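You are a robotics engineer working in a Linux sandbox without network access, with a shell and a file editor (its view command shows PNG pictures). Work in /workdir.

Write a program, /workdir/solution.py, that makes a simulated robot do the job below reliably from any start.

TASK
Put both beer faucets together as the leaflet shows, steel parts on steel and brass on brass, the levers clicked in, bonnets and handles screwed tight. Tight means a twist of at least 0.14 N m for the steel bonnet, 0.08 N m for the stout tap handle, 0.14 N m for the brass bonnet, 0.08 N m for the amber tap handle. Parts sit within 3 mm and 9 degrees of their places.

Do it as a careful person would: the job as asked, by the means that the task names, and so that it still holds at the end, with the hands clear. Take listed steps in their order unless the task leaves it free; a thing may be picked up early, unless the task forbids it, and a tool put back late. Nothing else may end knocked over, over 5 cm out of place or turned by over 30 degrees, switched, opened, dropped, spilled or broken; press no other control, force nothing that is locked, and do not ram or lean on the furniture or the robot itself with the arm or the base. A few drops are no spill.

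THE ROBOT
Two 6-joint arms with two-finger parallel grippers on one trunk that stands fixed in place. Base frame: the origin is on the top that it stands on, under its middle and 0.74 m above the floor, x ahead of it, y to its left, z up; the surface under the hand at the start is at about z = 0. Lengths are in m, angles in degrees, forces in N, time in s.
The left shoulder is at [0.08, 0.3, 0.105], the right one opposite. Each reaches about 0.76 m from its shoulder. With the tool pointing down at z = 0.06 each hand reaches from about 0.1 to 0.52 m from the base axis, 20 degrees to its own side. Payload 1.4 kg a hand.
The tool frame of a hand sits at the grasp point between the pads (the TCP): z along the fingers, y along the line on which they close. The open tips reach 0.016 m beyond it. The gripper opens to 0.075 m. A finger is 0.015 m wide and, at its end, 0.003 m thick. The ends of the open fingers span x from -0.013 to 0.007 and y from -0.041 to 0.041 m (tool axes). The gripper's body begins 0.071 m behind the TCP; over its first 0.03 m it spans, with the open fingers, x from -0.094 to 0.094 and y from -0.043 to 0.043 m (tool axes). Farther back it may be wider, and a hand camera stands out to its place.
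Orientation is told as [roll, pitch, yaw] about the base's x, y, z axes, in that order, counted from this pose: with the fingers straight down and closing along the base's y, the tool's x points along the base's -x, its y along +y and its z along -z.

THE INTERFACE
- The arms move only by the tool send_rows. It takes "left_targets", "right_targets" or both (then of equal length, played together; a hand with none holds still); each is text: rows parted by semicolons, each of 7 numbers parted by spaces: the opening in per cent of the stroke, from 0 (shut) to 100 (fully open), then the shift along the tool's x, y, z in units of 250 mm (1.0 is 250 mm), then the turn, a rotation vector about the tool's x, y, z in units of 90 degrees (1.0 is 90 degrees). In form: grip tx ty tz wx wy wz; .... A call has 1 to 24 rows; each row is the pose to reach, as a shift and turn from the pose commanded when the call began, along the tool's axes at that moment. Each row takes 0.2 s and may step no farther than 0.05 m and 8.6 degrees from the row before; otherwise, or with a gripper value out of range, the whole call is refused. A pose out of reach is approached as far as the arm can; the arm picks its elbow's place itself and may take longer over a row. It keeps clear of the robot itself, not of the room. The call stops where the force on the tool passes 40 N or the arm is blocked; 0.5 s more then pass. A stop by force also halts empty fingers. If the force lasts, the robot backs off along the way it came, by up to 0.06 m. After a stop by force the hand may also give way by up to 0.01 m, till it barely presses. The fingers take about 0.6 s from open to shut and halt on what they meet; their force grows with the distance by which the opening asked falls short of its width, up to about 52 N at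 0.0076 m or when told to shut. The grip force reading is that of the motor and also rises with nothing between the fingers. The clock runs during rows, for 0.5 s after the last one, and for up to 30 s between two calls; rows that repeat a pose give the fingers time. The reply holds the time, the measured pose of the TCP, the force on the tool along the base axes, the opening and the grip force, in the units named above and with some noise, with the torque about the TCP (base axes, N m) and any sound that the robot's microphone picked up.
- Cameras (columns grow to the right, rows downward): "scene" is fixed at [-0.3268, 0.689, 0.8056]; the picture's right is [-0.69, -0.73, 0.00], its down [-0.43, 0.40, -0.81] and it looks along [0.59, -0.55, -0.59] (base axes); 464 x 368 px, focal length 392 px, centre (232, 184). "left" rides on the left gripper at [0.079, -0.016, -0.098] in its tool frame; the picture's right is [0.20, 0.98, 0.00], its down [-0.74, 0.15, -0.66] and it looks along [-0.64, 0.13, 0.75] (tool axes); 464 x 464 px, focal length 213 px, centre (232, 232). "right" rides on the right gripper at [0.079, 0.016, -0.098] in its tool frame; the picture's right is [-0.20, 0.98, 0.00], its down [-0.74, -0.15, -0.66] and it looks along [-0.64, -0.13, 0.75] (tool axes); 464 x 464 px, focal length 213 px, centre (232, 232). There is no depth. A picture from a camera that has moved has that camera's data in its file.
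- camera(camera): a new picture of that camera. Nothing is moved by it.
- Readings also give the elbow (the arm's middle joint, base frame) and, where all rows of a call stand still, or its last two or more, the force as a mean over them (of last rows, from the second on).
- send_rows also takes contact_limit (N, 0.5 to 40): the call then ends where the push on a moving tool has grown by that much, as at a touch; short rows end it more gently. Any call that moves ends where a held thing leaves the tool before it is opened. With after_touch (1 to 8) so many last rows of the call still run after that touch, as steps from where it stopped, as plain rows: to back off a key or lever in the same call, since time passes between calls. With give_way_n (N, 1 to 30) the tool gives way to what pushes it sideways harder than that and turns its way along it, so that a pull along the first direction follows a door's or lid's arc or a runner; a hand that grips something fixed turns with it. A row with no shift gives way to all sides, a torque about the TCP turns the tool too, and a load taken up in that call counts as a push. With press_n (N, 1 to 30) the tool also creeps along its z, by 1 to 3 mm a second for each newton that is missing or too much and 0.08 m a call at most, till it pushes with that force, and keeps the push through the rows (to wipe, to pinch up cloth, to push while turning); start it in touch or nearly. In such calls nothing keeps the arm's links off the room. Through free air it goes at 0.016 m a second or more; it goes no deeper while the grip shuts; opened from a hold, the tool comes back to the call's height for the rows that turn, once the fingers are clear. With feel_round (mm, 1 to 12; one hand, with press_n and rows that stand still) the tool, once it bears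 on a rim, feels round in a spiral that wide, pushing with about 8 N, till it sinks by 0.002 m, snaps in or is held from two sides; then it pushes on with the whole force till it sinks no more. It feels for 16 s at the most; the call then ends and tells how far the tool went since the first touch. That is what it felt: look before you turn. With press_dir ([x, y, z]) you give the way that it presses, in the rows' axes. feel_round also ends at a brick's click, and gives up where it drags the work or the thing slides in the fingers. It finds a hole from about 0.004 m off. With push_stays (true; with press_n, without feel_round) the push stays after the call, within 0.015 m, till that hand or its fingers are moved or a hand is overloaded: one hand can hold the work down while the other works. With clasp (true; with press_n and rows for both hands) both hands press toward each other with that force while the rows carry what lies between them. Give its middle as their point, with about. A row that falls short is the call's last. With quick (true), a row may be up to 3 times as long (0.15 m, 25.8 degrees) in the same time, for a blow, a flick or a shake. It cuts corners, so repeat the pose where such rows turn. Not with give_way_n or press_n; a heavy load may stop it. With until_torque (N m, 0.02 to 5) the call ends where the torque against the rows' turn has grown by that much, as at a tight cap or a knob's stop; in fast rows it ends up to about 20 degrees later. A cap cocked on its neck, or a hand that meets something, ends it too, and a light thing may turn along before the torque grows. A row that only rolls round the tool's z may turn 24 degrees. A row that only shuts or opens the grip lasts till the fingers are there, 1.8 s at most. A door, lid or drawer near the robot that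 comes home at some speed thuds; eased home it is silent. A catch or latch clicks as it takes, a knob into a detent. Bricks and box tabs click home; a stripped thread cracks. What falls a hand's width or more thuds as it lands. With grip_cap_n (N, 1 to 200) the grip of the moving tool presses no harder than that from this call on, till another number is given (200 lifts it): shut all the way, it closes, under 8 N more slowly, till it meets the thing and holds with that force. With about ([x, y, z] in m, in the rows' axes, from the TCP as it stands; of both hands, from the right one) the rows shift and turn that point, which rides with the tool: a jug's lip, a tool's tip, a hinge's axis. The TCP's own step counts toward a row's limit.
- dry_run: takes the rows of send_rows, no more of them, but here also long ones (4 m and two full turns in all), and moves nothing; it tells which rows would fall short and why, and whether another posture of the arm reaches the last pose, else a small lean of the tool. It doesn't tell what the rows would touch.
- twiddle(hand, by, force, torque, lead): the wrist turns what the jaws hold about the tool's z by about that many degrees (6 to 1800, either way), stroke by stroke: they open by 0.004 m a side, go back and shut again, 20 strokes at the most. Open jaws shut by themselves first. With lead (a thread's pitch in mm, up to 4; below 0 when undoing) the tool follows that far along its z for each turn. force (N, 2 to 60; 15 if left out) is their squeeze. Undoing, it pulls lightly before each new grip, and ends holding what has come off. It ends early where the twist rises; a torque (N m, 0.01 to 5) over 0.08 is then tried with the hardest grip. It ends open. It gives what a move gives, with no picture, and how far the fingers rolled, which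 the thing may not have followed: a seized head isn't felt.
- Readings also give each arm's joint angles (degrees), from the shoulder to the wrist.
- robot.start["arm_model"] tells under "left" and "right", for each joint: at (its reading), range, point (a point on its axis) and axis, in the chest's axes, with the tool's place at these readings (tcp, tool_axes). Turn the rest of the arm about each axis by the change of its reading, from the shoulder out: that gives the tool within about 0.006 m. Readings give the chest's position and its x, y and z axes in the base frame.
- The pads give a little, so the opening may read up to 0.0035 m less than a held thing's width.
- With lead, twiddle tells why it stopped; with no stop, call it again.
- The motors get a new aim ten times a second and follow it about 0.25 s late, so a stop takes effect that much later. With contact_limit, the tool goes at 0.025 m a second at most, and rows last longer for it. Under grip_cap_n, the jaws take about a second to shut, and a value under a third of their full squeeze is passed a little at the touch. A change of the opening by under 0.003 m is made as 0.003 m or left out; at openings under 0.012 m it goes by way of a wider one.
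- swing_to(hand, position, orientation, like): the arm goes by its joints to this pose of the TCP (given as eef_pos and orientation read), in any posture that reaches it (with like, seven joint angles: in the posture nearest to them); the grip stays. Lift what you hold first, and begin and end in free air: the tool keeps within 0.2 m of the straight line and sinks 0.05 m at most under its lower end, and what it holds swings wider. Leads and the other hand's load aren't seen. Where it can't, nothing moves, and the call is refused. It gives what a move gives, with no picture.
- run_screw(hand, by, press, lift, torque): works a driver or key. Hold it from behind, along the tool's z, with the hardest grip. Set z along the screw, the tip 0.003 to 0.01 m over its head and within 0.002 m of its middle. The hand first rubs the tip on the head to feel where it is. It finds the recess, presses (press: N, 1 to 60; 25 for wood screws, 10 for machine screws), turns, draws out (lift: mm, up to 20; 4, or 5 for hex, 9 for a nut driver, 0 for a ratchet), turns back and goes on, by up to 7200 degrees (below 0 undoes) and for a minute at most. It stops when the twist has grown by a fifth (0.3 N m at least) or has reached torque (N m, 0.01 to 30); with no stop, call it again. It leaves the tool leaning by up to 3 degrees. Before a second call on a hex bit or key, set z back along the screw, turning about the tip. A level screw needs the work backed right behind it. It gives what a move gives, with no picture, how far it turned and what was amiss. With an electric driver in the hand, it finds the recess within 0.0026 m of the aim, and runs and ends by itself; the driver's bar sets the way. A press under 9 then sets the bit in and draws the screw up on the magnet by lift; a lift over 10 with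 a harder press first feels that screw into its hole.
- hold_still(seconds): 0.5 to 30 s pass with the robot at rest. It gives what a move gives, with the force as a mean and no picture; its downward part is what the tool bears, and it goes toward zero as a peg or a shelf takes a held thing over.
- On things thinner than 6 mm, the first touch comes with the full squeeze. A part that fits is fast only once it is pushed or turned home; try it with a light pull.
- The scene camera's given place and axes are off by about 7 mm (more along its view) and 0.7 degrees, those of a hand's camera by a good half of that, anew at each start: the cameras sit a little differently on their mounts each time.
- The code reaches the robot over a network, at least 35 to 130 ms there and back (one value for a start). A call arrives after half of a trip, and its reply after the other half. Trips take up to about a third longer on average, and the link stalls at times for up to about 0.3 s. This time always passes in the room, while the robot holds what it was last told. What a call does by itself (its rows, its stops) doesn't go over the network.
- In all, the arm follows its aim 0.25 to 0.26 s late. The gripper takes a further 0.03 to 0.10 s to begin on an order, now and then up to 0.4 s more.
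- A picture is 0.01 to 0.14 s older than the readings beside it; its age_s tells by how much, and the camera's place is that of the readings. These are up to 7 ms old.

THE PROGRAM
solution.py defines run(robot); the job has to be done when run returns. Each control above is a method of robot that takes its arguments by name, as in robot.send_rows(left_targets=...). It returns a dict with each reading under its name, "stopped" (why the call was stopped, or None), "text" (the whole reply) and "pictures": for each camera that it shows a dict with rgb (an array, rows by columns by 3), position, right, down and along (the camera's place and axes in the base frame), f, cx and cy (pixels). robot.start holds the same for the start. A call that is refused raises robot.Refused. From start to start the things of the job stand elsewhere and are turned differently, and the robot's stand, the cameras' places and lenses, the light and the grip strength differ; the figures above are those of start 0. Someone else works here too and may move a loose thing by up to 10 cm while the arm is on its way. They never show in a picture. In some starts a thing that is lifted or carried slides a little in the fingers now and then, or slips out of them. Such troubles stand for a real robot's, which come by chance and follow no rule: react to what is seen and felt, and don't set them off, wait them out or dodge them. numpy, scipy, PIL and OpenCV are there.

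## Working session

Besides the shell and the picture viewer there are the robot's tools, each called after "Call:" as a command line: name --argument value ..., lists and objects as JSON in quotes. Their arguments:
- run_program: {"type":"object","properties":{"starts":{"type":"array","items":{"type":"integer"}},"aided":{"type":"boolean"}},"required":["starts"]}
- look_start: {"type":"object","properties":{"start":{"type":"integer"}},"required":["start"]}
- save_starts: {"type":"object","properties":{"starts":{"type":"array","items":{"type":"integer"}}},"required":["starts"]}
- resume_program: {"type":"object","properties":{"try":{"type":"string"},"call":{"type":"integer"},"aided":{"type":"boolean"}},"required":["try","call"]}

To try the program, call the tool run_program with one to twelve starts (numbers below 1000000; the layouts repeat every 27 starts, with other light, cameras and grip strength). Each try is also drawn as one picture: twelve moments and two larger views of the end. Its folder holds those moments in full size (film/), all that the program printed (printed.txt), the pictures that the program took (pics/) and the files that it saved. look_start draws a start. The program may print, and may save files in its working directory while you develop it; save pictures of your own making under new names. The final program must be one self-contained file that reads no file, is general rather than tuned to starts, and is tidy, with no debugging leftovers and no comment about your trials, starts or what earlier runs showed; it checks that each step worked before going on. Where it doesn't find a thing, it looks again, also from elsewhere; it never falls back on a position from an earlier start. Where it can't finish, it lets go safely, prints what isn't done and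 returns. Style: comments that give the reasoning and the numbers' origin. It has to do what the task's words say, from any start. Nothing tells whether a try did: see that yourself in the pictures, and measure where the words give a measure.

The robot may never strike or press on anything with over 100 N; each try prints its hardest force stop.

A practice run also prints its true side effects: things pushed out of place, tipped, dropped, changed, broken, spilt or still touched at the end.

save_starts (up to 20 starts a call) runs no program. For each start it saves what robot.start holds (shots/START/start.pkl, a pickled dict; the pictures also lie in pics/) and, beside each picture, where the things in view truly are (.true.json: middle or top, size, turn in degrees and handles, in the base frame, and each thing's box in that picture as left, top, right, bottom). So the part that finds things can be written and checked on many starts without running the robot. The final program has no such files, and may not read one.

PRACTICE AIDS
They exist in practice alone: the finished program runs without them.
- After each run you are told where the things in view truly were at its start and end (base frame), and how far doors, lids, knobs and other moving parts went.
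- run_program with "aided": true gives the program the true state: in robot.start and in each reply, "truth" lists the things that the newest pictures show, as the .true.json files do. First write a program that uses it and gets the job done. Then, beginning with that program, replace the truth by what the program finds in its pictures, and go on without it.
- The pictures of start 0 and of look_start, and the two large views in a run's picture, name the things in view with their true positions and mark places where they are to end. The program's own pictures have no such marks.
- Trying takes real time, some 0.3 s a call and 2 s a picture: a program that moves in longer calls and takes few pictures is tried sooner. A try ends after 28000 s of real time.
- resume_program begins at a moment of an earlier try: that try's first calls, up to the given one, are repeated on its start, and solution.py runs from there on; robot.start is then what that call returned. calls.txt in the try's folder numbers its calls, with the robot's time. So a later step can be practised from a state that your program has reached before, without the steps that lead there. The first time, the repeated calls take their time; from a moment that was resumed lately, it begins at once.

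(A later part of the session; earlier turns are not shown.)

```bash
cd /workdir; cat src/d_arm.py
```

```text
# ======================================================================================
# One arm: its calibrated model, its moves and its camera
# ======================================================================================

STROKE = 0.075
ROW_SHIFT, ROW_TURN = 0.04, 8 * DEG  # a little under the interface's limits for one row

# What self-calibration estimates for each arm, and how large each error may be: the
# camera's mount (shift, turn), the joints' zeros, the foot (shift, tilt), the links' give.
MOUNT, ZEROS, FOOT_SHIFT, FOOT_TILT, GIVE = (slice(0, 6), slice(6, 12), slice(12, 15),
                                             slice(15, 17), slice(17, 23))
ERROR_SPREAD = np.r_[[4 * MM] * 3, [0.4 * DEG] * 3, [2.5 * DEG] * 6, [2.5 * MM] * 3,
                     [1 * DEG] * 2, [0.2] * 6]
# A link that its weight doesn't hold to one side trails its motor by this much. What then
# remains unexplained in a single pose is JOINT_NOISE.
PLAY = np.array([0.115, 0.0, 0.0, 0.02, 0.01, 0.01]) * DEG
JOINT_NOISE = np.array([0.07, 0.025, 0.03, 0.035, 0.035, 0.025]) * DEG
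# Friction holds a motor this far short of its aim.
FRICTION = np.array([0.25, 0.42, 0.42, 0.36, 0.38, 0.25]) * DEG
# A swing that dies away leaves each joint in the middle of its friction band.
DITHER = np.outer([1, -1, 0.9, -0.8, 0.7, -0.6, 0.4, 0], [0.7, 1, -1, 1, -1, 0.7]) * 0.55 * DEG
STIFFNESS = np.array([80.0, 80.0, 80.0, 10.0, 10.0, 10.0])  # N m per radian behind the aim
TORQUE_NOISE = np.array([0.25, 0.35, 0.35, 0.03, 0.03, 0.02])  # N m, from sticking and slipping
NO_LOAD = np.zeros((0, 4))


class Trouble(Exception):
    """A step went wrong; the caller may try again another way."""


class OutOfReach(Trouble):
    """The arm can't take a pose, or the robot won't let it."""


def true_pose(side, motors, errors, trail=0.0):
    """Where the tool truly is at these motor angles."""
    q = motors + errors[ZEROS] + sag(side, motors) * (1 + errors[GIVE]) + trail
    tcp, axes = forward(side, q)
    tilt, foot = from_rotvec(np.r_[errors[FOOT_TILT], 0]), arm_foot(side) * [1, 1, 0]
    return (tcp - foot) @ tilt.T + foot + errors[FOOT_SHIFT], tilt @ axes


def true_camera(side, motors, errors, trail=0.0):
    tcp, axes = true_pose(side, motors, errors, trail)
    place, turned = camera_mount(side, errors[MOUNT])
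    return tcp + axes @ place, axes @ turned


class Arm:
    def __init__(self, robot, side):
        self.robot, self.side = robot, side
        self.name = "left" if side > 0 else "right"
        self.errors = np.zeros(len(ERROR_SPREAD))
        self.trail = np.zeros(6)
        self.motors = None
        self.read(robot.start)
        self.aim = self.motors.copy()
        self.adrift = False  # whether the robot's own aim may differ from that one
        self.opening = STROKE
        self.refused = np.zeros((0, 6))  # postures in which the robot would meet itself
        self.load = NO_LOAD  # balls that cover a held thing, in the tool frame
        self.heard = []

    def read(self, reply):
        told = Rotation.from_euler("xyz", reply[self.name + "_orientation"], degrees=True)
        motors = inverse(self.side, np.array(reply[self.name + "_eef_pos"], float),
                         told.as_matrix() @ FINGERS_DOWN)
        if not np.isfinite(motors).all():
            motors = np.delete(reply[self.name + "_joint angles"], 2) * DEG
        if self.motors is not None:
            self.trail = np.clip(self.trail - (motors - self.motors), -PLAY, PLAY)
        self.motors, self.reply = motors, reply
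        self.width = reply[self.name + "_grip_width"]
        self.force = np.array(reply[self.name + "_wrist_force"], float)

    def pose(self):
        return true_pose(self.side, self.motors, self.errors, self.trail)

    def motors_for(self, tcp, axes):
        """Motor angles that truly bring the tool to these poses; NaN where out of reach."""
        tilt = from_rotvec(np.r_[self.errors[FOOT_TILT], 0])
        foot = arm_foot(self.side) * [1, 1, 0]
        q = inverse(self.side, (tcp - foot - self.errors[FOOT_SHIFT]) @ tilt + foot, tilt.T @ axes)
        q = q - self.errors[ZEROS]
        return q - sag(self.side, q - sag(self.side, q)) * (1 + self.errors[GIVE])

    def rows(self, aims, opening):
        origin, origin_axes = forward(self.side, self.aim)
        tcps, axes = forward(self.side, aims)
        turns = to_rotvec(origin_axes.T @ axes)
        for k in range(1, len(turns)):
            if np.linalg.norm(turns[k] - turns[k - 1]) > np.pi:  # go on past half a turn
                turns[k] -= 2 * np.pi * unit(turns[k])
        rows = np.c_[np.full(len(aims), 100 * np.clip(opening / STROKE, 0, 1)),
                     (tcps - origin) @ origin_axes / 0.25, turns / (np.pi / 2)]
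        return {self.name + "_targets": "; ".join(" ".join(f"{value:.6f}" for value in row)
                                                  for row in rows)}

    def balks_at(self, path):
        """The first posture on this path that the robot would refuse to take, or None."""
        knots = np.r_[[self.aim], path]
        lengths = np.r_[0, np.cumsum(abs(np.diff(knots, axis=0)).max(1) + 1e-6)]
        count = int(np.clip(lengths[-1] / (6 * DEG), 1, 24 - len(path)))
        stops = np.union1d(np.linspace(0, lengths[-1], count + 1), lengths)[1:]
        aims = np.stack([np.interp(stops, lengths, joint) for joint in knots.T], 1)
        try:
            rows = self.rows(aims, self.opening)
            row = re.search(r"fall short: row (\d+)", self.robot.dry_run(**rows)["text"])
        except self.robot.Refused:
            return None  # too long to be tried at once; the move itself will tell
        return aims[int(row.group(1)) - 1] if row else None

    def spaced(self, path, pace):
        """Motor angles through this path, in rows no longer than `pace` times the limit."""
        knots = np.r_[[self.aim], np.atleast_2d(path)]
        tcps, axes = forward(self.side, np.linspace(knots[:-1], knots[1:], 21))
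        turns = to_rotvec((axes[:-1].swapaxes(-1, -2) @ axes[1:]).reshape(-1, 3, 3))
        strides = np.maximum(np.linalg.norm(turns, axis=-1).reshape(20, -1) / ROW_TURN,
                             np.linalg.norm(np.diff(tcps, axis=0), axis=-1) / ROW_SHIFT)
        return np.concatenate([np.linspace(start, end, int(20 * stride / pace) + 2)[1:]
                               for start, end, stride in zip(knots, knots[1:], strides.max(0))])

    def play(self, path, opening=None, pace=1.0, **options):
        """Moves the motors' aim through these angles. Gives the reason for a stop, or None."""
        aims = self.spaced(path, pace)
        if opening is not None:
            self.opening = opening
        for first in range(0, len(aims), 24):
            batch = aims[first:first + 24]
            try:
                reply = self.robot.send_rows(**self.rows(batch, self.opening), **options)
            except self.robot.Refused as refusal:
                raise Trouble(f"a move was refused ({refusal})") from refusal
            for aim in batch:
                # Follow each motor through its friction to know on which side the play lies.
                motors = np.clip(self.motors, aim - FRICTION, aim + FRICTION)
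                self.trail = np.clip(self.trail - (motors - self.motors), -PLAY, PLAY)
                self.motors = motors
            self.read(reply)
            self.heard.append(str(reply.get("heard", "")))
            fell_short = next((key for key in reply if "out of reach" in key), None)
            if reply["stopped"] or fell_short:
                self.aim, self.adrift = self.motors.copy(), bool(fell_short)
                return reply["stopped"] or fell_short
            self.aim = batch[-1].copy()
        return None

    def pushing(self, motors, force):
        """Aims that make the fingertips push with this force (a vector) at these motor angles."""
        tcps, axes = forward(self.side, motors[..., None, :] + 1e-6 * np.eye(7, 6, -1))
        work = ((tcps + 0.015 * axes[..., 2]) * force[..., None, :]).sum(-1)
        return motors + (work[..., 1:] - work[..., :1]) / 1e-6 / STIFFNESS

    def trace(self, tcps, axes, force=0 * UP):
        """Moves through close poses, each motor's aim leading by as much as friction holds it."""
        path = self.motors_for(tcps, axes)
        lead = FRICTION * np.clip(np.diff(np.r_[[self.motors], path], axis=0) / (0.04 * DEG), -1, 1)
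        aims = self.pushing(path, force) + lead
        if joint_room(aims).min() < 0:
            raise OutOfReach(f"a pose is out of the {self.name} hand's reach")
        stop = self.play(aims)
        if stop:
            raise (OutOfReach if "out of reach" in stop else Trouble)(
                f"the {self.name} hand was stopped: {stop}")

    def glide(self, tcp, axes, step=4 * MM):
        """Moves along a straight line, by `step` (and 0.6 degrees for each mm of it) a row."""
        start, start_axes = true_pose(self.side, self.motors, self.errors)
        spin = to_rotvec(axes @ start_axes.T)
        count = int(max(np.linalg.norm(tcp - start), np.linalg.norm(spin) / DEG / 0.6 * MM) / step) + 1
        share = np.arange(1, count + 1)[:, None] / count
        self.trace(start + share * (tcp - start), from_rotvec(share * spin) @ start_axes)

    def shift(self, way):
        tcp, axes = self.pose()
        self.glide(tcp + way, axes)

    def settle(self, tcp, axes, point, tolerance):
        """Shakes the joints loose till a point of the tool frame is where this pose puts it."""
        goal, bias = self.motors_for(tcp, axes), np.zeros(6)
        for attempt in range(6):
            now, now_axes = self.pose()
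            if np.linalg.norm((now - tcp + (now_axes - axes) @ point) * [1, 1, 0.5]) < tolerance:
                break
            if attempt:
                bias -= 0.5 * (self.motors - goal)
            self.play(goal + bias + DITHER * (-1)**attempt)

    def find_aim(self):
        """Lets the free arm come to rest on the robot's aim, which a move that fell short left unknown."""
        rests, self.adrift = [], False
        for swing in (DITHER, -DITHER):
            self.play(self.aim + swing)
            rests.append(self.motors)
        self.aim = np.mean(rests, 0)

    def twist(self, pivot, facing):
        """The hand's clockwise twist (N m) about the upright through a pivot, friction included.

        The joints' torques are split into forces through the pivot, a moment that tips the hand
        toward its facing, and the twist. Nothing tips it much sideways.
        """
        tcps, axes = true_pose(self.side, self.motors + 1e-6 * np.eye(7, 6, -1), self.errors)
        shifts = tcps[1:] + axes[1:] @ ((pivot - tcps[0]) @ axes[0]) - pivot
        spins = to_rotvec(axes[1:] @ axes[0].T) @ turn(2, facing)
        slopes = np.c_[shifts, spins] / 1e-6 / TORQUE_NOISE[:, None]
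        torques = STIFFNESS * (self.aim - self.motors) / TORQUE_NOISE
        spread = np.array([20, 20, 20, 0.03, 1, 1])
        return -np.linalg.solve(slopes.T @ slopes + np.diag(spread**-2), slopes.T @ torques)[5]

    def lean_on(self, force):
        """Builds up a push on what the hand holds or touches."""
        self.play(np.linspace(self.aim, self.pushing(self.motors, force), 7)[1:])

    def relax(self):
        """Takes the push off whatever the hand touches, so that it won't jump when let go."""
        self.play([self.motors] * 2, pace=0.5)

    def open(self, opening):
        self.play([self.aim] * 2, opening)

    def shut(self, force):
        self.play([self.aim] * 2, 0.0, grip_cap_n=force)

    def look(self):
        """A new picture of the hand camera, posed by the calibrated model."""
        return self.posed(self.robot.camera(camera=self.name)["pictures"][self.name])

    def posed(self, picture):
        view = View(picture)
        view.side, view.motors, view.trail = self.side, self.motors.copy(), self.trail.copy()
        view.opening = self.width
        return self.repose(view)

    def repose(self, view):
        view.place, view.axes = true_camera(self.side, view.motors, self.errors, view.trail)
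        view.blocked = gripper_mask(view, camera_mount(self.side, self.errors[MOUNT]), view.opening)
        return view


# ======================================================================================
# The room: what stands where, and paths that keep clear of it
# ======================================================================================

LITTER = 30 * MM  # nothing loose is higher than a lying handle (28 mm)


class Room:
    def __init__(self, arms):
        self.arms = arms
        self.solids = {"robot": robot_solids()}
        self.random = np.random.default_rng(0)

    def distance(self, points, ignore=(), beyond=0.05):
        """Distance of points from the nearest solid; exact only up to `beyond`."""
        flat = points.reshape(-1, 3)
        nearest = np.full(len(flat), beyond + 0.1)
        for name, solids in self.solids.items():
            for solid in solids if name not in ignore else ():
                extent = (abs(solid.axes) @ solid.half[[0, -2, -1]]) + solid.pad + beyond
                near = np.flatnonzero(abs(flat[:, 0] - solid.middle[0]) < extent[0])
                near = near[(abs(flat[near, 1:] - solid.middle[1:]) < extent[1:]).all(1)]
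                nearest[near] = np.minimum(nearest[near], solid.distance(flat[near]))
        return nearest.reshape(points.shape[:-1])

    def balls(self, arm, motors, opening, load):
        hand = np.concatenate([hand_balls(arm.side, opening), load])
        tcp, axes = true_pose(arm.side, motors, arm.errors)
        links, radii = link_balls(arm.side, motors)
        places = tcp[..., None, :] + hand[:, :3] @ axes.swapaxes(-1, -2)
        return np.concatenate([links, places], -2), np.r_[radii, hand[:, 3]]

    def clearance(self, arm, motors, opening=None, load=None, ignore=(), working=False):
        """The least gap between the arm, with what it holds, and all else, for each posture.

        On its way the arm keeps above whatever may lie about. While `working` its fingertips
        may reach the table, and the other arm is taken to be out of the way.
        """
        motors = np.atleast_2d(motors)
        gaps = np.full(len(motors), -1.0)
        usable = joint_room(motors) > 0.7 * DEG
        if not usable.any():
            return gaps
        opening = max(arm.opening, arm.width) if opening is None else opening
        places, radii = self.balls(arm, motors[usable], opening, arm.load if load is None else load)
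        # The upper arm stands on its foot, so it counts only as an obstacle for the hand.
        upper, lower, hand = slice(0, 4), slice(4, None), slice(8, None)
        floor = np.where(radii < 5 * MM, -5 * MM, 0) if working else np.full(len(radii), LITTER)
        gap = np.minimum(self.distance(places[:, lower], ignore, 0.09),
                         places[:, lower, 2] - floor[lower])
        own = np.linalg.norm(places[:, hand, None] - places[:, None, upper], axis=-1)
        gap = np.minimum((gap - radii[lower]).min(1),
                         (own - radii[hand, None] - radii[upper]).min((1, 2)))
        guard = guard_gap(arm.side, motors[usable], opening)
        gap = np.minimum(gap, (guard + 4 * MM) / 3 if working else guard + 8 * MM)
        for posture in arm.refused:
            gap = np.minimum(gap, 0.25 * (np.linalg.norm(motors[usable] - posture, axis=1) - 5 * DEG))
        other = self.arms[-arm.side]
        theirs, their_radii = self.balls(other, other.motors, max(other.opening, other.width), other.load)
        if working:
            theirs, their_radii = theirs[:1], their_radii[:1]
        squares = ((places**2).sum(-1)[..., None] + (theirs**2).sum(-1) - 2 * places @ theirs.T)
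        apart = (np.sqrt(np.maximum(squares, 0)) - their_radii).min(-1) - radii
        # The robot keeps its arms apart by itself, and would cut a move short to do so.
        gaps[usable] = np.minimum(gap, apart.min(1) - 0.015)
        return gaps

    def route(self, arm, goal, margin=0.015):
        """Way points in motor angles from the arm's place to the goal (RRT-Connect)."""
        ends = np.clip([arm.aim, goal], JOINT_MIN + 1 * DEG, JOINT_MAX - 1 * DEG)
        # An end that lies close to something may be left no closer than it is.
        end_gaps = np.minimum(self.clearance(arm, ends), margin) - 1.5 * MM

        def free(a, b):
            steps = np.linspace(a, b, int(abs(b - a).max() / (1.5 * DEG)) + 2)
            away = abs(steps[:, None] - ends).max(-1)
            needed = np.minimum(end_gaps + 0.05 * np.maximum(away - 2 * DEG, 0), margin).min(1)
            return all((self.clearance(arm, steps[k::4]) >= needed[k::4]).all()
                       for k in (2, 0, 1, 3) if k < len(steps))

        if free(*ends):
            return [goal]
        trees = [([end], [None]) for end in ends]
        low = np.maximum(np.minimum(ends.min(0), [-20 * DEG] * 6) - 25 * DEG, JOINT_MIN)
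        high = np.minimum(ends.max(0) + 25 * DEG, JOINT_MAX)
        low[2:5] = np.maximum(ends.min(0)[2:5] - 45 * DEG, JOINT_MIN[2:5])
        for attempt in range(1500):
            target = self.random.uniform(low, high)
            reached = []
            for nodes, parents in trees if attempt % 2 else trees[::-1]:
                nearest = int(np.linalg.norm(np.array(nodes) - target, axis=1).argmin())
                if not reached:
                    way = target - nodes[nearest]
                    stride = self.random.uniform(5, 30) * DEG
                    target = nodes[nearest] + way * min(1, stride / abs(way).max())
                if not free(nodes[nearest], target):
                    break
                nodes.append(target)
                parents.append(nearest)
                reached.append(target)
            if len(reached) == 2:
                break
        else:
            raise Trouble("no free way for the arm")
        halves = []
        for nodes, parents in trees:
            at, half = len(nodes) - 1, []
            while at is not None:
                half.append(nodes[at])
                at = parents[at]
            halves.append(half)
        path, short = halves[0][::-1] + halves[1][1:], []
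        while len(path) > 1:
            skip = next(k for k in range(len(path) - 1, 0, -1) if k == 1 or free(path[0], path[k]))
            path = path[skip:]
            short.append(path[0])
        return short

    def travel(self, arm, goal):
        """Moves to the goal. The robot keeps more room to itself than the balls do, so ask it."""
        try:
            for _ in range(8):
                path = self.route(arm, goal)
                refused = arm.balks_at(path)
                if refused is None:
                    break
                if abs(refused - goal).max() < 4 * DEG:
                    raise Trouble("the arm would meet the robot there")
                arm.refused = np.r_[arm.refused, [refused]]
            else:
                raise Trouble("no way past the robot itself")
        finally:
            arm.refused = arm.refused[:0]
        stop = arm.play(path + [goal])
        if stop:
            raise Trouble(f"the {arm.name} arm was stopped on its way: {stop}")
        if arm.adrift:
            arm.find_aim()

    def viewpoints(self, arm, target, distances, slants, count=4000, margin=0.02, spot=(232, 125)):
        """Free postures from which the hand camera has the target near a pixel clear of the jaws.

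        `slants` bound the ray's angle from straight down. Gives motor angles and camera places.
        """
        facing = self.random.uniform(-np.pi, np.pi, count)
        slant = self.random.uniform(*slants, count)
        rays = heading(facing) * np.sin(slant)[:, None] - UP * np.cos(slant)[:, None]
        eyes = target - rays * self.random.uniform(*distances, (count, 1))
        place, turned = camera_mount(arm.side, arm.errors[MOUNT])
        in_tool = axes_about(turned @ [(spot[0] - 232) / 213, (spot[1] - 232) / 213, 1])
        spin = self.random.uniform(-np.pi, np.pi, count)
        axes = turn(2, facing) @ turn(1, np.pi - slant) @ turn(2, spin) @ in_tool.T
        motors = arm.motors_for(eyes - axes @ place, axes)
        keep = np.flatnonzero((joint_room(motors) > 4 * DEG) & (abs(motors[:, 4] - np.pi / 2) < 1.15))
        keep = keep[:300]
        keep = keep[self.clearance(arm, motors[keep]) > margin]
        return motors[keep], eyes[keep]

    def in_sight(self, arm, motors, eyes, target, ignore=()):
        """Whether neither a solid nor the arm itself stands between each eye and the target."""
        rays = eyes[:, None] + np.linspace(0.1, 0.93, 16)[:, None] * (target - eyes)[:, None]
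        places, radii = link_balls(arm.side, motors)
        own = np.linalg.norm(rays[:, :, None] - places[:, None, :8], axis=-1) - radii[:8]
        return (self.distance(rays, ignore).min(1) > 2 * MM) & (own.min((1, 2)) > 0)

    def visit(self, arm, postures, merit):
        """Goes to the best of these postures that can be reached; tells whether there was one."""
        for k in np.argsort(-merit)[:4]:
            try:
                self.travel(arm, postures[k])
                return True
            except Trouble:
                continue
        return False

    def park(self, arm):
        """Takes the hand to its own side, above the boards and short of the cards."""
        goal = arm.motors_for(np.array([0.28, 0.36 * arm.side, 0.2]),
                              tool_axes(10 * DEG * arm.side, 30 * DEG))
        if abs(arm.motors - goal).max() > 3 * DEG:
            self.travel(arm, goal)
```

```bash
cd /workdir; cat src/i_hands.py; cat src/k_run.py
```

```text
# ======================================================================================
# Taking parts and putting them down
# ======================================================================================

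class Lost(Trouble):
    """A part isn't where it was thought to be, or something unknown lies beside it."""

    def __init__(self, part, how, place):
        super().__init__(f"the {part.name} {how}")
        self.part, self.place = part, place


def grips(arm, width):
    """Whether the shut jaws are as wide as the part; the pads give by up to 3.5 mm."""
    return -3.7 * MM < arm.width - width < 2.5 * MM


class Hands:
    def __init__(self, scene):
        self.scene, self.room, self.arms = scene, scene.room, scene.arms
        self.planner = Planner(scene)
        self.arm = self.part = self.hold = self.width = None  # of the part in hand

    def approach(self, arm, tcp, axes, shifts, opening=None):
        """Goes to the first of these shifts of a pose; tells whether the robot would go on to the rest."""
        self.room.park(self.arms[-arm.side])
        if opening is not None and abs(arm.opening - opening) > 3 * MM:
            arm.open(opening)  # the robot judges a move by the jaws as they stand
        short, *goals = arm.motors_for(tcp + np.array(shifts), np.array([axes] * len(shifts)))
        try:
            refused = arm.balks_at([short, *goals])
            if refused is None or abs(refused - goals[-1]).max() > abs(short - goals).max():
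                self.room.travel(arm, short)
                if arm.balks_at(goals) is None:
                    return True
        except Trouble as trouble:
            log(trouble)
        log("spurned", goals[-1] / DEG)
        self.planner.spurn(arm, tcp, axes)
        return False

    def inspect(self, arm, part):
        """Takes a close look at a part, which has to bear it out. Gives the views."""
        self.room.park(self.arms[-arm.side])
        views = self.scene.close_views(arm, part)
        # A ring may have rolled so far that a first fit only comes near it.
        if views and not all(self.scene.refit(part, views, any_way=True) for _ in range(1 + part.tumbled)):
            part.doubts.append(part.middle())
            raise Lost(part, "isn't where it was seen", part.middle())
        hook("inspect", self, part, views)
        if views and part.tumbled and part.stands():
            part.inverted, part.tumbled = part.shape is BONNET and shows_thread(views, part), False
        return views

    def take(self, part, arm, faucet):
        """Picks a part up; with a faucet, in a way that suits it. Gives that way, if there is one."""
        scene = self.scene
        views = self.inspect(arm, part)
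        untried = (pick for pick in self.planner.picks(part, [arm], faucet)
                   if not self.planner.is_spurned(arm, arm.motors_for(*pick.tool(part))))
        for pick in itertools.islice(untried, 40):
            # The touch on the table aims 8 mm deeper than the pick.
            shifts = pick.way_out, pick.rise, 0 * UP, -8 * MM * UP * (not pick.slants)
            if self.approach(arm, *pick.tool(part), shifts, pick.opening):
                break
        else:
            return None
        views.append(scene.look(arm))
        if not scene.refit(part, views):
            raise Lost(part, "was moved", part.middle())
        try:
            self.reach_down(part, pick, views)
            arm.shut(FITTINGS[part.shape].force)
            if not grips(arm, pick.width):
                raise Lost(part, f"wasn't in the jaws ({arm.width / MM:.1f} mm)", part.middle())
        except Trouble:
            self.planner.spurn(arm, *pick.tool(part))
            self.back_off(arm, pick.opening, pick.rise)
            self.back_off(arm, pick.opening, pick.way_out - pick.rise)
            raise
        self.arm, self.part, self.width = arm, part, arm.width
        self.note(Hold.on(arm, part.foot, part.axis, centred=not pick.hold.bank))
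        if pick.tips_to:
            self.note(self.hold.tipped(part.shape, pick.tips_to * DEG))
            part.inverted, part.tumbled = False, True
        scene.put(part, None)
        for way in (pick.rise, pick.way_out - pick.rise):
            with contextlib.suppress(OutOfReach):
                arm.shift(way)
        if not (pick.hold.bank or pick.tips_to):
            self.check_hold()
        return pick

    def reach_down(self, part, pick, views):
        """Brings the open jaws round a part. The table, where it is felt, corrects its height."""
        arm, scene = pick.arm, self.scene
        tcp, axes = pick.tool(part)
        arm.glide(tcp + pick.rise, axes, 6 * MM)
        arm.settle(tcp + pick.rise, axes, TIP_CORNERS.mean(0), 1.5 * MM)
        tips = np.concatenate([on_finger(TIP_CORNERS, finger, pick.opening) for finger in (-1, 1)])
        under = tcp + tips @ axes.T
        ground = scene.support(part.middle())
        level = (self.room.distance(under * [1, 1, 0] + (ground + 5 * MM) * UP, [part.name]).min() > 4 * MM
                 and all(abs(scene.support(point) - ground) < 1 * MM for point in under))
        if level and not pick.slants and part.lowest() < ground + 3.5 * MM:
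            arm.glide(tcp - (under[:, 2].min() - part.lowest() + 4.5 * MM) * UP, axes, 2.5 * MM)
            now, now_axes = arm.pose()
            felt = (now + tips @ now_axes.T)[:, 2].min()
            log(f"felt {felt / MM:.1f} seen {part.lowest() / MM:.1f}")
            if felt > part.lowest() + 4.5 * MM:
                raise Lost(part, "has something in the way beside it", part.middle())
            scene.put(part, part.foot + (felt - part.lowest()) * UP, part.axis)
            scene.refit(part, views, (4, 3, 2, 1.5), felt)
            tcp, axes = pick.tool(part)
        with contextlib.suppress(OutOfReach):  # falling just short will do; the grip tells
            arm.glide(tcp, axes, 2.5 * MM)
        arm.settle(tcp, axes, TIP_CORNERS.mean(0), (2 if pick.slants else 0.7) * MM)
        log("reached", (arm.pose()[0] - tcp) / MM, arm.adrift, pick.slants)

    def back_off(self, arm, opening, way):
        """Sets the jaws' opening and draws them away, as far as the arm reaches."""
        arm.relax()
        arm.open(opening)
        tcp, axes = arm.pose()
        ends = tcp + np.linspace(1, 0.1, 10)[:, None] * way
        reachable = joint_room(arm.motors_for(ends, np.array([axes] * 10))) > 2 * DEG
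        if reachable.any():
            with contextlib.suppress(OutOfReach):
                arm.glide(ends[reachable.argmax()], axes, 6 * MM)

    def note(self, hold):
        self.hold, self.arm.load = hold, hold.balls(self.part.shape)

    def forget(self):
        for arm in self.arms.values():
            arm.load = NO_LOAD
        self.arm = self.part = self.hold = None

    def check_grip(self):
        if self.arm.width < self.width - 3 * MM:
            lost = Lost(self.part, "slipped out", self.hold.part_pose(self.arm)[0])
            self.forget()
            raise lost

    def check_hold(self):
        """Looks how far the part has slid in the jaws. One camera can't tell how it leans."""
        arm, part = self.arm, self.part
        self.check_grip()
        view = self.scene.look(arm)
        view.blocked[:] = 0
        foot, axis, contrasts = part.fit([view], *self.hold.part_pose(arm), [1 * MM, 0.3 * MM, 1 * MM],
                                         0, (6, 4, 3, 2, 1.5), arm.pose()[1])
        hold = Hold.on(arm, foot, axis)
        log("hold", (hold.foot - self.hold.foot) / MM, contrasts)
        hook("hold", self, view, hold)
        if contrasts[0] > FOUND:
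            self.note(hold)

    def post_watch(self):
        """Brings the other hand's camera beside the rod in hand; tells whether it got there."""
        room, watcher = self.room, self.arms[-self.arm.side]
        foot, axis = self.hold.part_pose(self.arm)
        target, across = foot + 0.4 * self.part.shape.length * axis, self.arm.pose()[1][:, 1]
        for farthest in (0.22, 0.32):
            postures, eyes = room.viewpoints(watcher, target, (farthest - 0.1, farthest),
                                             (45 * DEG, 90 * DEG), 20000, 0.03)
            aside = abs(unit(eyes - target) @ across)
            usable = (room.in_sight(watcher, postures, eyes, foot) & (aside > 0.45)
                      & ((eyes - target) @ self.arm.pose()[1][:, 2] > -0.05))
            merit = aside - 3 * np.linalg.norm(eyes - target, axis=1)
            log("watch", len(postures), usable.sum(), merit[usable].max(initial=-9))
            if room.visit(watcher, postures[usable], merit[usable]):
                return True
        return False

    def watch(self):
        """Finds with both hands' cameras how the rod sits in the jaws; tells whether it shows."""
        arm = self.arm
        self.check_grip()
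        tcp, axes = arm.pose()
        own, other = arm.look(), self.arms[-arm.side].look()
        other.blocked |= other.silhouette([
            tcp + on_finger(piece, finger, arm.width) @ axes.T
            for piece in FINGER_PIECES + [GRIPPER_BODY] for finger in (-1, 1)])
        foot, axis, contrasts = self.part.seek([own, other], *self.hold.part_pose(arm), axes)
        hold = Hold.on(arm, foot, axis, centred=False)
        log("watched", (hold.foot - self.hold.foot) / MM, f"{(hold.lean - self.hold.lean) / DEG:.1f} bank {hold.bank / DEG:.1f}", contrasts)
        hook("watch", self, [own, other], hold)
        if contrasts[1] > 0.45:
            self.note(hold)
        return contrasts[1] > 0.45

    def set_aside(self, faucet=None):
        """Puts the part in hand on the bare mat; with a faucet, where it can be taken there."""
        arm, part, hold, opening = self.arm, self.part, self.hold, self.width + 13 * MM
        for foot, axis, spin in self.planner.resting_places(arm, part, hold, opening, faucet):
            tcp, axes = hold.tool(foot, spin, part_frame(axis))
            arrived = self.approach(arm, tcp, axes, (LIFT * UP, 0 * UP))
            self.check_grip()
            if arrived:
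                break
        else:
            raise Trouble(f"there is no room to put the {part.name} down")
        arm.glide(tcp + 6 * MM * UP, axes, 6 * MM)
        arm.glide(tcp - 2 * MM * UP, axes, 2 * MM)
        self.scene.put(part, hold.part_pose(arm)[0] * [1, 1, 0] + foot[2] * UP, axis)
        self.forget()
        self.back_off(arm, opening, LIFT * UP)

    def get_free(self):
        """After a mishap: puts down what is carried, and draws back from whatever is near."""
        if self.part:
            self.check_grip()
            foot = self.hold.part_pose(self.arm)[0]
            # Straight up frees it from a neck or a lever.
            self.back_off(self.arm, 0.0, (LIFT if foot[2] < 0.1 else STEM * MM + 25 * MM) * UP)
            self.set_aside()
        for arm in self.arms.values():
            if self.room.clearance(arm, arm.motors)[0] < 8 * MM:
                self.back_off(arm, max(arm.opening, arm.width + 10 * MM), -40 * MM * arm.pose()[1][:, 2])

    def move_aside(self, part):
        """Takes a part out of another's way; tells whether a hand could get at it."""
        for pick in self.planner.picks(part, self.arms.values())[:1]:
            if self.take(part, pick.arm, None):
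                self.set_aside()
                return True
        return False

    def make_room(self, part):
        """Sees to it that a part can be taken: by a closer look, or by moving a neighbour."""
        arms, planner = self.arms.values(), self.planner
        self.inspect(min(arms, key=lambda arm: level_distance(arm_foot(arm.side), part.foot)), part)
        if planner.picks(part, arms):
            return
        near = [other for other in self.scene.loose_parts()
                if other is not part and level_distance(other.middle(), part.middle()) < 0.13]
        near.sort(key=lambda other: (not planner.picks(part, arms, ignore=[other.name]),
                                     min(solid.distance(part.middle()) for solid in other.solids())))
        if not (planner.picks(part, arms, ignore=[other.name for other in near])
                and any(self.move_aside(other) for other in near)):
            part.doubts.append(part.middle())
            raise Lost(part, "is where no hand can get at it", part.middle())

    def fetch(self, part, faucet):
        """Ends with the part in hand, held so that it can be brought to the faucet."""
        for _ in range(10):
            onward = faucet
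            picks = self.planner.picks(part, self.arms.values(), faucet)
            if not picks or picks[0].merit < 0.15:
                aside = self.planner.picks(part, self.arms.values())
                if aside and (not picks or aside[0].merit > picks[0].merit + 0.25):
                    picks, onward = aside, None
            log(part.name, *[f"{pick.arm.name} lean {pick.hold.lean / DEG:.0f} merit {pick.merit:.2f}" for pick in picks[:1]], "" if onward else "aside")
            if not picks:
                self.make_room(part)
            elif pick := self.take(part, picks[0].arm, onward):
                if onward and not pick.tips_to:
                    return
                self.set_aside(faucet)
        raise Trouble(f"the {part.name} can't be taken in a way that suits its faucet")


LEAFLET = ("seat", "lever", "cup", "bonnet", "collar", "handle")  # each on both faucets in turn


def run(robot):
    job, undone = Job(robot), {}
    if not job.insist(job.look_over):
        print("Not done: nothing is fitted, as the table couldn't be made out.")
    for kind in LEAFLET:
        for faucet in job.faucets:
            if faucet in undone or not job.insist(job.fit, kind, faucet):
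                undone.setdefault(faucet, []).append(kind)
    for faucet in job.faucets:
        if faucet not in undone and not job.insist(job.finish, faucet):
            undone[faucet] = ["standing the handle upright"]
    for arm in job.arms.values():
        job.insist(job.room.park, arm)
    for faucet in job.faucets:
        print(f"Not done on the {faucet.metal} faucet: {', '.join(undone[faucet])}." if faucet in undone
              else f"The {faucet.metal} faucet is put together.")
```

```bash
cd /workdir; cat src/j_job.py
```

```text
# ======================================================================================
# The job
# ======================================================================================

# Where to try next when a part catches on the mouth (mm; first along the hand's facing,
# the way that its camera judges worst). The fits and their chamfers allow about 1.3 mm.
OFFSETS = np.array([(0, 0), (1.8, 0), (-1.8, 0), (0, 1.8), (0, -1.8), (3.3, 1.2), (-3.3, -1.2),
                    (-2.7, 2), (2.7, -2), (1, 3.4), (-1, -3.4), (5, 0), (-5, 0)]) * MM


class Thread:
    """How a part is screwed on: holds to run it down, and holds for its last, firm turns.

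    Those are made through `sweep` with `grip` and `load` (N; along the hand's facing and up),
    and have to meet `twist` (N m). The faucet takes the load at `pivot` above its rim.
    """

    def __init__(self, running_holds, firm_holds, sweep, grip, load, twist, pivot):
        self.running_holds, self.firm_holds = running_holds, firm_holds
        self.sweep, self.grip = sweep, grip
        self.load, self.twist, self.pivot = np.array([load[0], 0, load[1]]), twist, pivot


THREAD_LENGTH = 1100 * DEG  # both threads take three turns; the hand lags a little
RING_HOLDS = [Hold.from_end(lean * DEG, 4 * MM) for lean in (22, 15, 30)]
THREADS = {
    # The pads slip on a bonnet at 0.012 N m for each N of grip, which spares its thread.
    # In a long slip they would roll off it.
    BONNET: Thread(RING_HOLDS, RING_HOLDS, 30 * DEG, 30, (0, -1.5), 0.19, 0),
    # A lever spins in its seat at about 0.06 N m, which is all that its handle then gets.
    # Leant on the bonnet it stands 0.016 N m more for each N; of the side load asked, half
    # goes into the give of hand and lever. The light pull lifts the handle off the collar, so
    # that the twist that the wrist feels is the thread's own.
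    HANDLE: Thread([Hold.from_side(lean * DEG, 65 * MM, 9 * MM) for lean in (60, 50, 70, 85)],
                   [Hold.from_end(lean * DEG, 78 * MM) for lean in (32, 38, 45)],
                   45 * DEG, 52, (9, 3), 0.1, -11 * MM)}


class Job:
    def __init__(self, robot):
        self.scene = Scene(robot)
        self.room, self.arms = self.scene.room, self.scene.arms
        self.hands = Hands(self.scene)
        self.planner = self.hands.planner
        self.faucets = []
        self.lifted = []  # rods that are known to hide nothing

    def look_over(self):
        scene = self.scene
        views = scene.calibrate()
        place, axes = stand_frame(scene.calibration.stand)
        self.faucets = [Faucet("steel", "stout", place + axes @ NECK_RIM),
                        Faucet("brass", "amber", place + axes @ (NECK_RIM * [1, -1, 1]))]
        scene.take_stock(scene.survey(TABLE_SPOTS, views))

    def part_for(self, kind, faucet):
        owner = {"seat": ("first", "second"), "cup": ("first", "second"), "handle": (faucet.beer,)}
        names = [f"{name} {kind}" for name in owner.get(kind, (faucet.metal,))]
        parts = [part for part in self.scene.parts if part.name in names and part.faucet in (None, faucet)]
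        return min(parts, key=lambda part: -1 if part.faucet else np.inf if part.foot is None
                   else level_distance(part.foot, faucet.rim))

    def bring_over(self, faucet, screwed):
        """Carries the part in hand over its faucet. Gives the hand's facing there."""
        hands = self.hands
        arm, part, fitting = hands.arm, hands.part, FITTINGS[hands.part.shape]
        for _ in range(8):
            comfort = self.planner.ways_on(arm, hands.hold, part, faucet, hands.width)
            # The middle of a free range is the surest; a screw wants room to turn clockwise.
            merit = sum(np.roll(np.maximum(comfort, 0), k) for k in range(-2, 9 if screwed else 3))
            k = np.where(comfort > 0, merit * np.sqrt(np.maximum(comfort, 0)), -1).argmax()
            if comfort[k] <= 0:
                break
            tcp, axes = hands.hold.tool(faucet.at(fitting.end + 4 * MM), FACINGS[k])
            arrived = hands.approach(arm, tcp, axes, ((fitting.top - fitting.end + 11 * MM) * UP, 0 * UP))
            hands.check_grip()
            if arrived:
                return FACINGS[k]
        raise Trouble(f"the {part.name} can't be brought over the {faucet.metal} faucet")

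    def lower(self, faucet, facing):
        """Lowers the part in hand into the neck or over the lever, feeling for the opening."""
        hands = self.hands
        arm, fitting = hands.arm, FITTINGS[hands.part.shape]
        probe = min(7 * MM, fitting.mouth - fitting.end)

        def pose(height, offset):
            return hands.hold.tool(faucet.at(height) + turn(2, facing) @ np.r_[offset, 0], facing)

        def reached():
            return hands.hold.part_pose(arm)[0][2] - faucet.rim[2]

        def hover(height, offset):
            arm.glide(*pose(height + 3.5 * MM, offset), 3 * MM)
            arm.settle(*pose(height + 3.5 * MM, offset), hands.hold.foot, 0.5 * MM)

        def sink(height, offset, enough, push):
            # Aiming 2.5 mm too low presses with about 1 N.
            arm.glide(*pose(height - 2.5 * MM, offset), 2 * MM)
            log("sink", offset / MM, turn(2, -facing) @ (hands.hold.part_pose(arm)[0] - faucet.rim) / MM)
            if reached() > enough:
                arm.play(arm.pushing(arm.motors_for(*pose(reached(), offset)), -push * UP) + DITHER)
                log("shake", turn(2, -facing) @ (hands.hold.part_pose(arm)[0] - faucet.rim) / MM)

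        watched = hands.part.shape is HANDLE and hands.post_watch() and hands.watch()
        if fitting.mouth - fitting.end < 10 * MM and not watched:
            # So short a way in can only be told from a touch beside the opening.
            beside = np.array([0, 6 * MM])
            hover(fitting.top + 2 * MM, beside)
            sink(fitting.mouth - 3.5 * MM, beside, np.inf, 0)
            hands.note(hands.hold.slid(fitting.mouth - reached()))
            arm.shift(5 * MM * UP)
        depths, enough = [], 0.5 * probe
        for k in range(len(OFFSETS) + 1):
            if k == len(OFFSETS):
                # A ring that stands out little from the fingertips can't sink far: go by the contrast.
                enough = max(max(depths) - 0.3 * MM, np.median(depths) + 0.7 * MM, 0.3 * probe)
            offset = OFFSETS[k if k < len(OFFSETS) else np.argmax(depths)]
            hover(fitting.mouth if k else fitting.top, offset)
            sink(fitting.mouth - probe, offset, fitting.mouth - enough, 2.5)
            # A handle pivots easily in the jaws, and may go down beside the lever.
            beside = (watched and hands.watch()
                      and level_distance(hands.hold.part_pose(arm)[0], faucet.rim) > 5 * MM)
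            depths.append(0 if beside else fitting.mouth - reached())
            if depths[-1] > enough:
                break
            arm.shift((fitting.mouth + 4 * MM - reached()) * UP)
            hands.check_grip()
        else:
            raise Trouble(f"the {hands.part.name} won't go on")
        if fitting.end < fitting.mouth - probe and hands.part.shape is not LEVER:
            for offset in OFFSETS[:5]:
                sink(fitting.end, offset, fitting.end + 2 * MM, 3.5)
                if reached() < fitting.end + 5 * MM:
                    break
            else:
                # On its head, a bonnet stops 5 mm short.
                hands.part.inverted = hands.part.shape is BONNET and reached() < 5 * MM
                raise Trouble(f"the {hands.part.name} sticks on the lever")
        hands.check_grip()
        self.room.park(self.arms[-arm.side])

    def lodge(self, faucet, facing):
        """Presses the lever in hand down to its catch. Let go any higher, it might topple out."""
        arm, hold = self.hands.arm, self.hands.hold
        goal = faucet.at(FITTINGS[LEVER].end)
        # Its ball binds in the neck till pushed with some 4 N, under which the arm gives by 2.5 mm.
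        for push, offset in zip((4, 6, 8, 8, 8, 8), OFFSETS[[0, 0, 2, 1, 3, 4]]):
            aims = arm.motors_for(*hold.tool(goal + turn(2, facing) @ np.r_[offset, 0], facing))
            arm.play(arm.pushing(aims, -push * UP) + DITHER)
            self.hands.check_grip()
            log("lodge", push, turn(2, -facing) @ (hold.part_pose(arm)[0] - faucet.rim) / MM)
            if push > 4 and hold.part_pose(arm)[0][2] < goal[2] - 1 * MM:
                break

    def withdraw(self, arm, hold, opening, faucet):
        tcp, axes = arm.pose()
        tops = [part.foot[2] + part.shape.length for part in self.scene.parts if part.faucet is faucet]
        way = -40 * MM * axes[:, 2] if hold.lean > 40 * DEG else np.maximum(
            max(tops + [faucet.rim[2]]) + 25 * MM - tcp[2], 20 * MM) * unit(UP - axes[:, 2])
        self.hands.back_off(arm, opening, way)

    def regrip(self, part, holds, width, sweep, load=0 * UP, sink=0.0):
        """Sets open jaws round a part on a faucet. Gives the arm, the hold and the free facings.

        They span up to `sweep`, clockwise, and leave room to push with `load` and to `sink`.
        """
        faucet, height, opening = part.faucet, part.foot[2] - part.faucet.rim[2], width + 11 * MM
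        for _ in range(8):
            options = []
            for arm in self.arms.values():
                for rank, hold in enumerate(holds):
                    heights = height + np.array([-sink, 4 * MM])
                    comfort = self.planner.at_faucet(arm, hold, faucet, heights, opening, [part.name])
                    aims = arm.pushing(arm.motors_for(*hold.tool(part.foot, FACINGS)),
                                       turn(2, FACINGS) @ load)
                    comfort[joint_room(aims) < 3 * DEG] = -1
                    facings, ease = best_run(comfort, sweep)
                    nearness = level_distance(arm.pose()[0], faucet.rim) < 0.1
                    if len(facings) > 3:
                        options.append((len(facings) + 5 * ease - rank + 2 * nearness, arm, hold, facings))
            if not options:
                break
            _, arm, hold, facings = max(options, key=lambda option: option[0])
            middle = facings[len(facings) // 2]
            tcp, axes = hold.tool(part.foot, middle)
            if self.hands.approach(arm, tcp, axes, (-45 * MM * axes[:, 2], 0 * UP), opening):
                arm.glide(tcp, axes)
                arm.settle(tcp, axes, TIP_CORNERS.mean(0), 0.8 * MM)
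                self.stroke(arm, hold, part.foot, middle, facings[0])
                return arm, hold, facings
        raise Trouble(f"no hand can get at the {part.name} on its faucet")

    def click(self, part):
        """Stands a lever upright in its neck, and presses it straight down till it snaps in."""
        faucet, fitting = part.faucet, FITTINGS[LEVER]
        # Wide jaws catch it even if it has toppled by 20 mm, and right it one way at a time.
        holds = [Hold.from_end(lean * DEG, 32 * MM) for lean in (22, 29, 36)]
        arm, hold, facings = self.regrip(part, holds, 45 * MM, 90 * DEG, [0, 0, -28], 10 * MM)
        opening = arm.opening
        arm.shut(10)
        arm.open(opening)
        self.stroke(arm, hold, part.foot, facings[0], facings[-1])
        arm.settle(*hold.tool(part.foot, facings[-1]), TIP_CORNERS.mean(0), 0.8 * MM)
        self.take_hold(arm, hold, part, 45)
        start, pushes = arm.motors.copy(), [0]
        arm.heard.clear()
        # The catch takes at 15 to 18 N.
        for push in (8, 12, 15, 18, 21, 24, 28):
            arm.play([arm.pushing(start, -force * UP) for force in np.linspace(pushes[-1], push, 4)])
            pushes.append(push)
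            log("push", push, (hold.part_pose(arm)[0] - faucet.rim) / MM, arm.heard[-1])
            if "snap" in "".join(arm.heard):
                break
        clicked = "snap" in "".join(arm.heard)
        arm.relax()
        if clicked:
            self.scene.put(part, faucet.at(fitting.home))
        self.withdraw(arm, hold, 24 * MM, faucet)
        if not clicked:
            raise Trouble(f"the {part.name} didn't click")

    def stroke(self, arm, hold, foot, first, last, load=0 * UP):
        """Swings the hand about a part's axis, from one facing to another."""
        facings = np.linspace(first, last, int(abs(last - first) / (5.5 * DEG)) + 2)[1:]
        arm.trace(*hold.tool(foot, facings), turn(2, facings) @ load)

    def take_hold(self, arm, hold, part, force):
        """Shuts the jaws on a part on a faucet, which has to be there."""
        faucet, width = part.faucet, width_at(part.shape, hold)
        arm.shut(force)
        if not grips(arm, width):
            self.withdraw(arm, hold, width + 12 * MM, faucet)
            part.faucet = None
            raise Lost(part, "has left its faucet", faucet.rim)

    def run_down(self, part):
        """Turns a part down the rest of its thread, with a grip so light that it slips at the end."""
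        thread = THREADS[part.shape]
        arm, hold, facings = self.regrip(part, thread.running_holds, 2 * part.shape.radius,
                                         np.clip(part.to_turn, 45 * DEG, 150 * DEG))
        opening, first = arm.opening, facings[0]
        while True:
            last = max(facings[-1], first - part.to_turn)
            self.take_hold(arm, hold, part, 20)
            part.to_turn -= first - last
            self.stroke(arm, hold, part.foot, first, last, -1.5 * UP)
            log(f"left {part.to_turn / DEG:.0f} width {arm.width / MM:.1f}", arm.heard[-1], (hold.part_pose(arm)[0] - part.foot) / MM)
            arm.play([arm.motors_for(*hold.tool(part.foot, last))] * 2, opening)
            if part.to_turn < 10 * DEG:
                break
            self.stroke(arm, hold, part.foot, last, first)
        self.withdraw(arm, hold, opening, part.faucet)

    def tighten(self, part):
        """Gives a part short firm turns; tells whether it stood the twist through two of them."""
        thread = THREADS[part.shape]
        arm, hold, facings = self.regrip(part, thread.firm_holds, 2 * part.shape.radius,
                                         thread.sweep, thread.load)
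        opening, stops, twists = arm.opening, np.linspace(facings[0], facings[-1], 7), []

        def felt_stroke(load):
            felt = []
            for first, last in zip(stops, stops[1:]):
                self.stroke(arm, hold, part.foot, first, last, load)
                felt.append(arm.twist(part.faucet.at(thread.pivot), last))
            return np.mean(felt[1:])

        while True:
            # The same stroke with open jaws tells how much of the reading is the joints' friction.
            idle = felt_stroke(0 * UP)
            self.stroke(arm, hold, part.foot, facings[-1], facings[0])
            self.take_hold(arm, hold, part, thread.grip)
            arm.lean_on(turn(2, facings[0]) @ thread.load)
            twists.append(felt_stroke(thread.load) - idle)
            log("twists", np.array(twists), f"idle {idle:.2f} {arm.name} lean {hold.lean / DEG:.0f}", facings[[0, -1]] / DEG, "".join(arm.heard[-8:]))
            hook("twist", self, part)
            tight = np.sum(np.array(twists) > thread.twist) >= 2
            # A thread that has turned so freely twice is far from its end.
            if tight or len(twists) == (4 if max(twists) > 0.7 * thread.twist else 2):
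                break
            arm.relax()
            arm.open(opening)
            self.stroke(arm, hold, part.foot, facings[-1], facings[0])
        self.withdraw(arm, hold, opening, part.faucet)
        return tight

    def straighten(self, part):
        """Stands a handle upright: its lever stays wherever it is left within some 3 degrees."""
        arm, hold, facings = self.regrip(part, THREADS[HANDLE].running_holds, 2 * HANDLE.radius, 90 * DEG)
        opening, ends, aim = arm.opening, facings[[0, -1]], part.foot
        for _ in range(5):
            # The jaws centre it along one line at a time, and the camera judges one at a time.
            for before, facing in (ends[[0, 0]], ends):
                self.stroke(arm, hold, part.foot, before, facing)
                self.take_hold(arm, hold, part, 15)
                arm.settle(*hold.tool(aim, facing), TIP_CORNERS.mean(0), 0.6 * MM)
                arm.open(opening)
            views = [arm.look()]
            self.stroke(arm, hold, part.foot, ends[1], ends[0])
            views.append(arm.look())
            foot, axis, _ = part.fit(views, part.foot, UP, 1.5 * MM, 2 * DEG, (8, 5, 3, 2, 1.5),
                                     by_paint=False)
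            miss = (foot + HANDLE.length / 2 * axis - part.foot) * [1, 1, 0]
            off, aim = np.linalg.norm(miss), aim - 0.6 * miss
            log(f"straight {off / MM:.1f}", (foot - part.foot) / MM, axis / DEG, _)
            hook("straight", self, part, views, foot, axis)
            if off < 1.2 * MM:
                break
        self.withdraw(arm, hold, opening, part.faucet)
        if off > 3 * MM:
            raise Trouble(f"the {part.name} stands {off / MM:.0f} mm off")

    def screw(self, part):
        """Screws a part that stands on its thread tight."""
        faucet, fitting = part.faucet, FITTINGS[part.shape]
        for more in np.array([0, 90, 180, 360, 720]) * DEG:
            part.to_turn += more
            if part.to_turn > 10 * DEG:
                share = part.to_turn / THREAD_LENGTH / 2
                self.scene.put(part, faucet.at(fitting.home + share * (fitting.end - fitting.home)))
                self.run_down(part)
            self.scene.put(part, faucet.at(fitting.home))
            if self.tighten(part):
                return
        raise Trouble(f"the {part.name} won't come tight")

    def place(self, part, faucet):
        self.hands.fetch(part, faucet)
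        fitting = FITTINGS[part.shape]
        facing = self.bring_over(faucet, part.shape is HANDLE)
        hook("over", self, faucet)
        arm, hold, width = self.hands.arm, self.hands.hold, self.hands.width
        try:
            self.lower(faucet, facing)
            if part.shape is LEVER:
                self.lodge(faucet, facing)
            if part.shape is HANDLE:
                self.start_thread(faucet, facing)
            self.hands.check_grip()
        except Trouble:
            # If it left the jaws past the mouth, it has most likely gone on; what follows will tell.
            if grips(arm, width) or hold.part_pose(arm)[0][2] > faucet.at(fitting.mouth)[2]:
                raise
        self.hands.forget()
        part.faucet, part.to_turn = faucet, THREAD_LENGTH
        self.scene.put(part, faucet.at(fitting.end if part.shape in (LEVER, *THREADS) else fitting.home))
        self.withdraw(arm, hold, width + 10 * MM, faucet)

    def start_thread(self, faucet, facing):
        """Turns the handle in hand as far as there is room, so that it stands when let go."""
        hands = self.hands
        comfort = self.planner.ways_on(hands.arm, hands.hold, hands.part, faucet, hands.width)
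        ahead = np.roll(comfort, -1 - abs(FACINGS - facing).argmin())[::-1]
        room = np.argmin(np.r_[ahead[1:9] > 0.12, False]) * 7.5 * DEG
        self.stroke(hands.arm, hands.hold, faucet.at(FITTINGS[HANDLE].end), facing, facing - room, -2 * UP)

    def look_into(self, part):
        """Checks from above that a seat or a cup sits in its neck."""
        scene, room, faucet, foot = self.scene, self.room, part.faucet, part.foot
        arm = min(self.arms.values(), key=lambda arm: level_distance(arm.pose()[0], faucet.rim))
        postures, eyes = room.viewpoints(arm, faucet.rim, (0.08, 0.13), (0, 15 * DEG), 30000, 12 * MM)
        merit = -np.linalg.norm(eyes - faucet.rim, axis=1) - 0.02 * abs(postures - arm.motors).max(1)
        shows = shows_seat if part.shape is SEAT else shows_cup
        if room.visit(arm, postures, merit) and shows(scene.look(arm), faucet):
            return
        # A neck may be too dark to tell, and a second seat in it would spoil the faucet. So
        # only finding the part elsewhere proves that it isn't in there.
        part.faucet = None
        scene.put(part, None)
        try:
            scene.look_round(faucet.rim)
            beside = part.foot is not None and scene.refit(part, scene.close_views(arm, part))
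        except Trouble:
            beside = False
        if beside:
            raise Trouble(f"the {part.name} fell beside its faucet")
        part.faucet = faucet
        scene.put(part, foot)

    def feel_for(self, part):
        """Checks by its width that a collar sits round the lever."""
        arm, hold, _ = self.regrip(part, RING_HOLDS, 2 * COLLAR.radius, 30 * DEG)
        opening = arm.opening
        self.take_hold(arm, hold, part, 10)
        self.withdraw(arm, hold, opening, part.faucet)

    def search(self, kind, faucet):
        """The part for this step. If it isn't known where, looks again, also under the rods."""
        scene = self.scene
        if self.part_for(kind, faucet).foot is None:
            scene.take_stock(scene.survey(TABLE_SPOTS))
        # A rod that lies on another part is raised by it.
        for rod in sorted((part for part in scene.loose_parts() if part.is_rod and part not in self.lifted),
                          key=lambda rod: rod.shape.radius + scene.support(rod.middle()) - rod.middle()[2]):
            if self.part_for(kind, faucet).foot is None and rod.foot is not None:
                place = rod.middle()
                if self.hands.move_aside(rod):
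                    self.lifted.append(rod)
                    scene.look_round(place)
        part = self.part_for(kind, faucet)
        if part.foot is None:
            raise Trouble(f"the {part.name} can't be found")
        return part

    def fit(self, kind, faucet):
        """Does one step of the leaflet on one faucet, or what is left of it."""
        part = self.search(kind, faucet)
        if part.faucet is None:
            self.place(part, faucet)
        {SEAT: self.look_into, LEVER: self.click, CUP: self.look_into, BONNET: self.screw,
         COLLAR: self.feel_for, HANDLE: self.screw}[part.shape](part)

    def finish(self, faucet):
        """Leaves a faucet's handle upright; comes last, when no more work can nudge it."""
        if self.part_for("handle", faucet).faucet is None:
            self.fit("handle", faucet)
        self.straighten(self.part_for("handle", faucet))

    def insist(self, step, *arguments):
        """Tries a step till it is done, clearing up after each mishap. Tells whether it is."""
        for _ in range(10):
            try:
                if self.hands.part:
                    self.hands.get_free()
                step(*arguments)
                return True
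            except Exception as trouble:  # a fit or a plan that breaks down is a mishap too
                print(f"Mishap: {trouble}.")
                hook("mishap", self, trouble)
                self.recover(trouble)
        return False

    def recover(self, trouble):
        """Empties and frees both hands, and looks for a part that got lost."""
        for _ in range(3):
            try:
                self.hands.get_free()
                if isinstance(trouble, Lost):
                    trouble.part.inverted, trouble.part.tumbled = False, not trouble.part.is_rod
                    self.scene.put(trouble.part, None)
                    self.scene.look_round(trouble.place)
                return
            except Exception as further:
                print(f"Mishap: {further}.")
                hook("mishap", self, further)
                trouble = further if isinstance(further, Lost) else trouble


def best_run(comfort, sweep):
    """The longest clockwise run of free FACINGS within `sweep`, and its least comfort."""
    count = round(sweep / (7.5 * DEG)) + 1
    runs = [np.roll(comfort[::-1], k + 1)[:count] for k in range(len(comfort))]
    runs = [run[:np.argmin(np.r_[run > 0.12, False])] for run in runs]
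    k = max(range(len(runs)), key=lambda k: (len(runs[k]), runs[k].min(initial=1), runs[k].sum()))
    return FACINGS[k] - 7.5 * DEG * np.arange(len(runs[k])), runs[k].min(initial=1)


def width_at(shape, hold):
    """How wide a part is where the pads take it."""
    return 2 * shape.radius_at(hold.gap() + np.arange(0, 15, 3) * MM).max()
```

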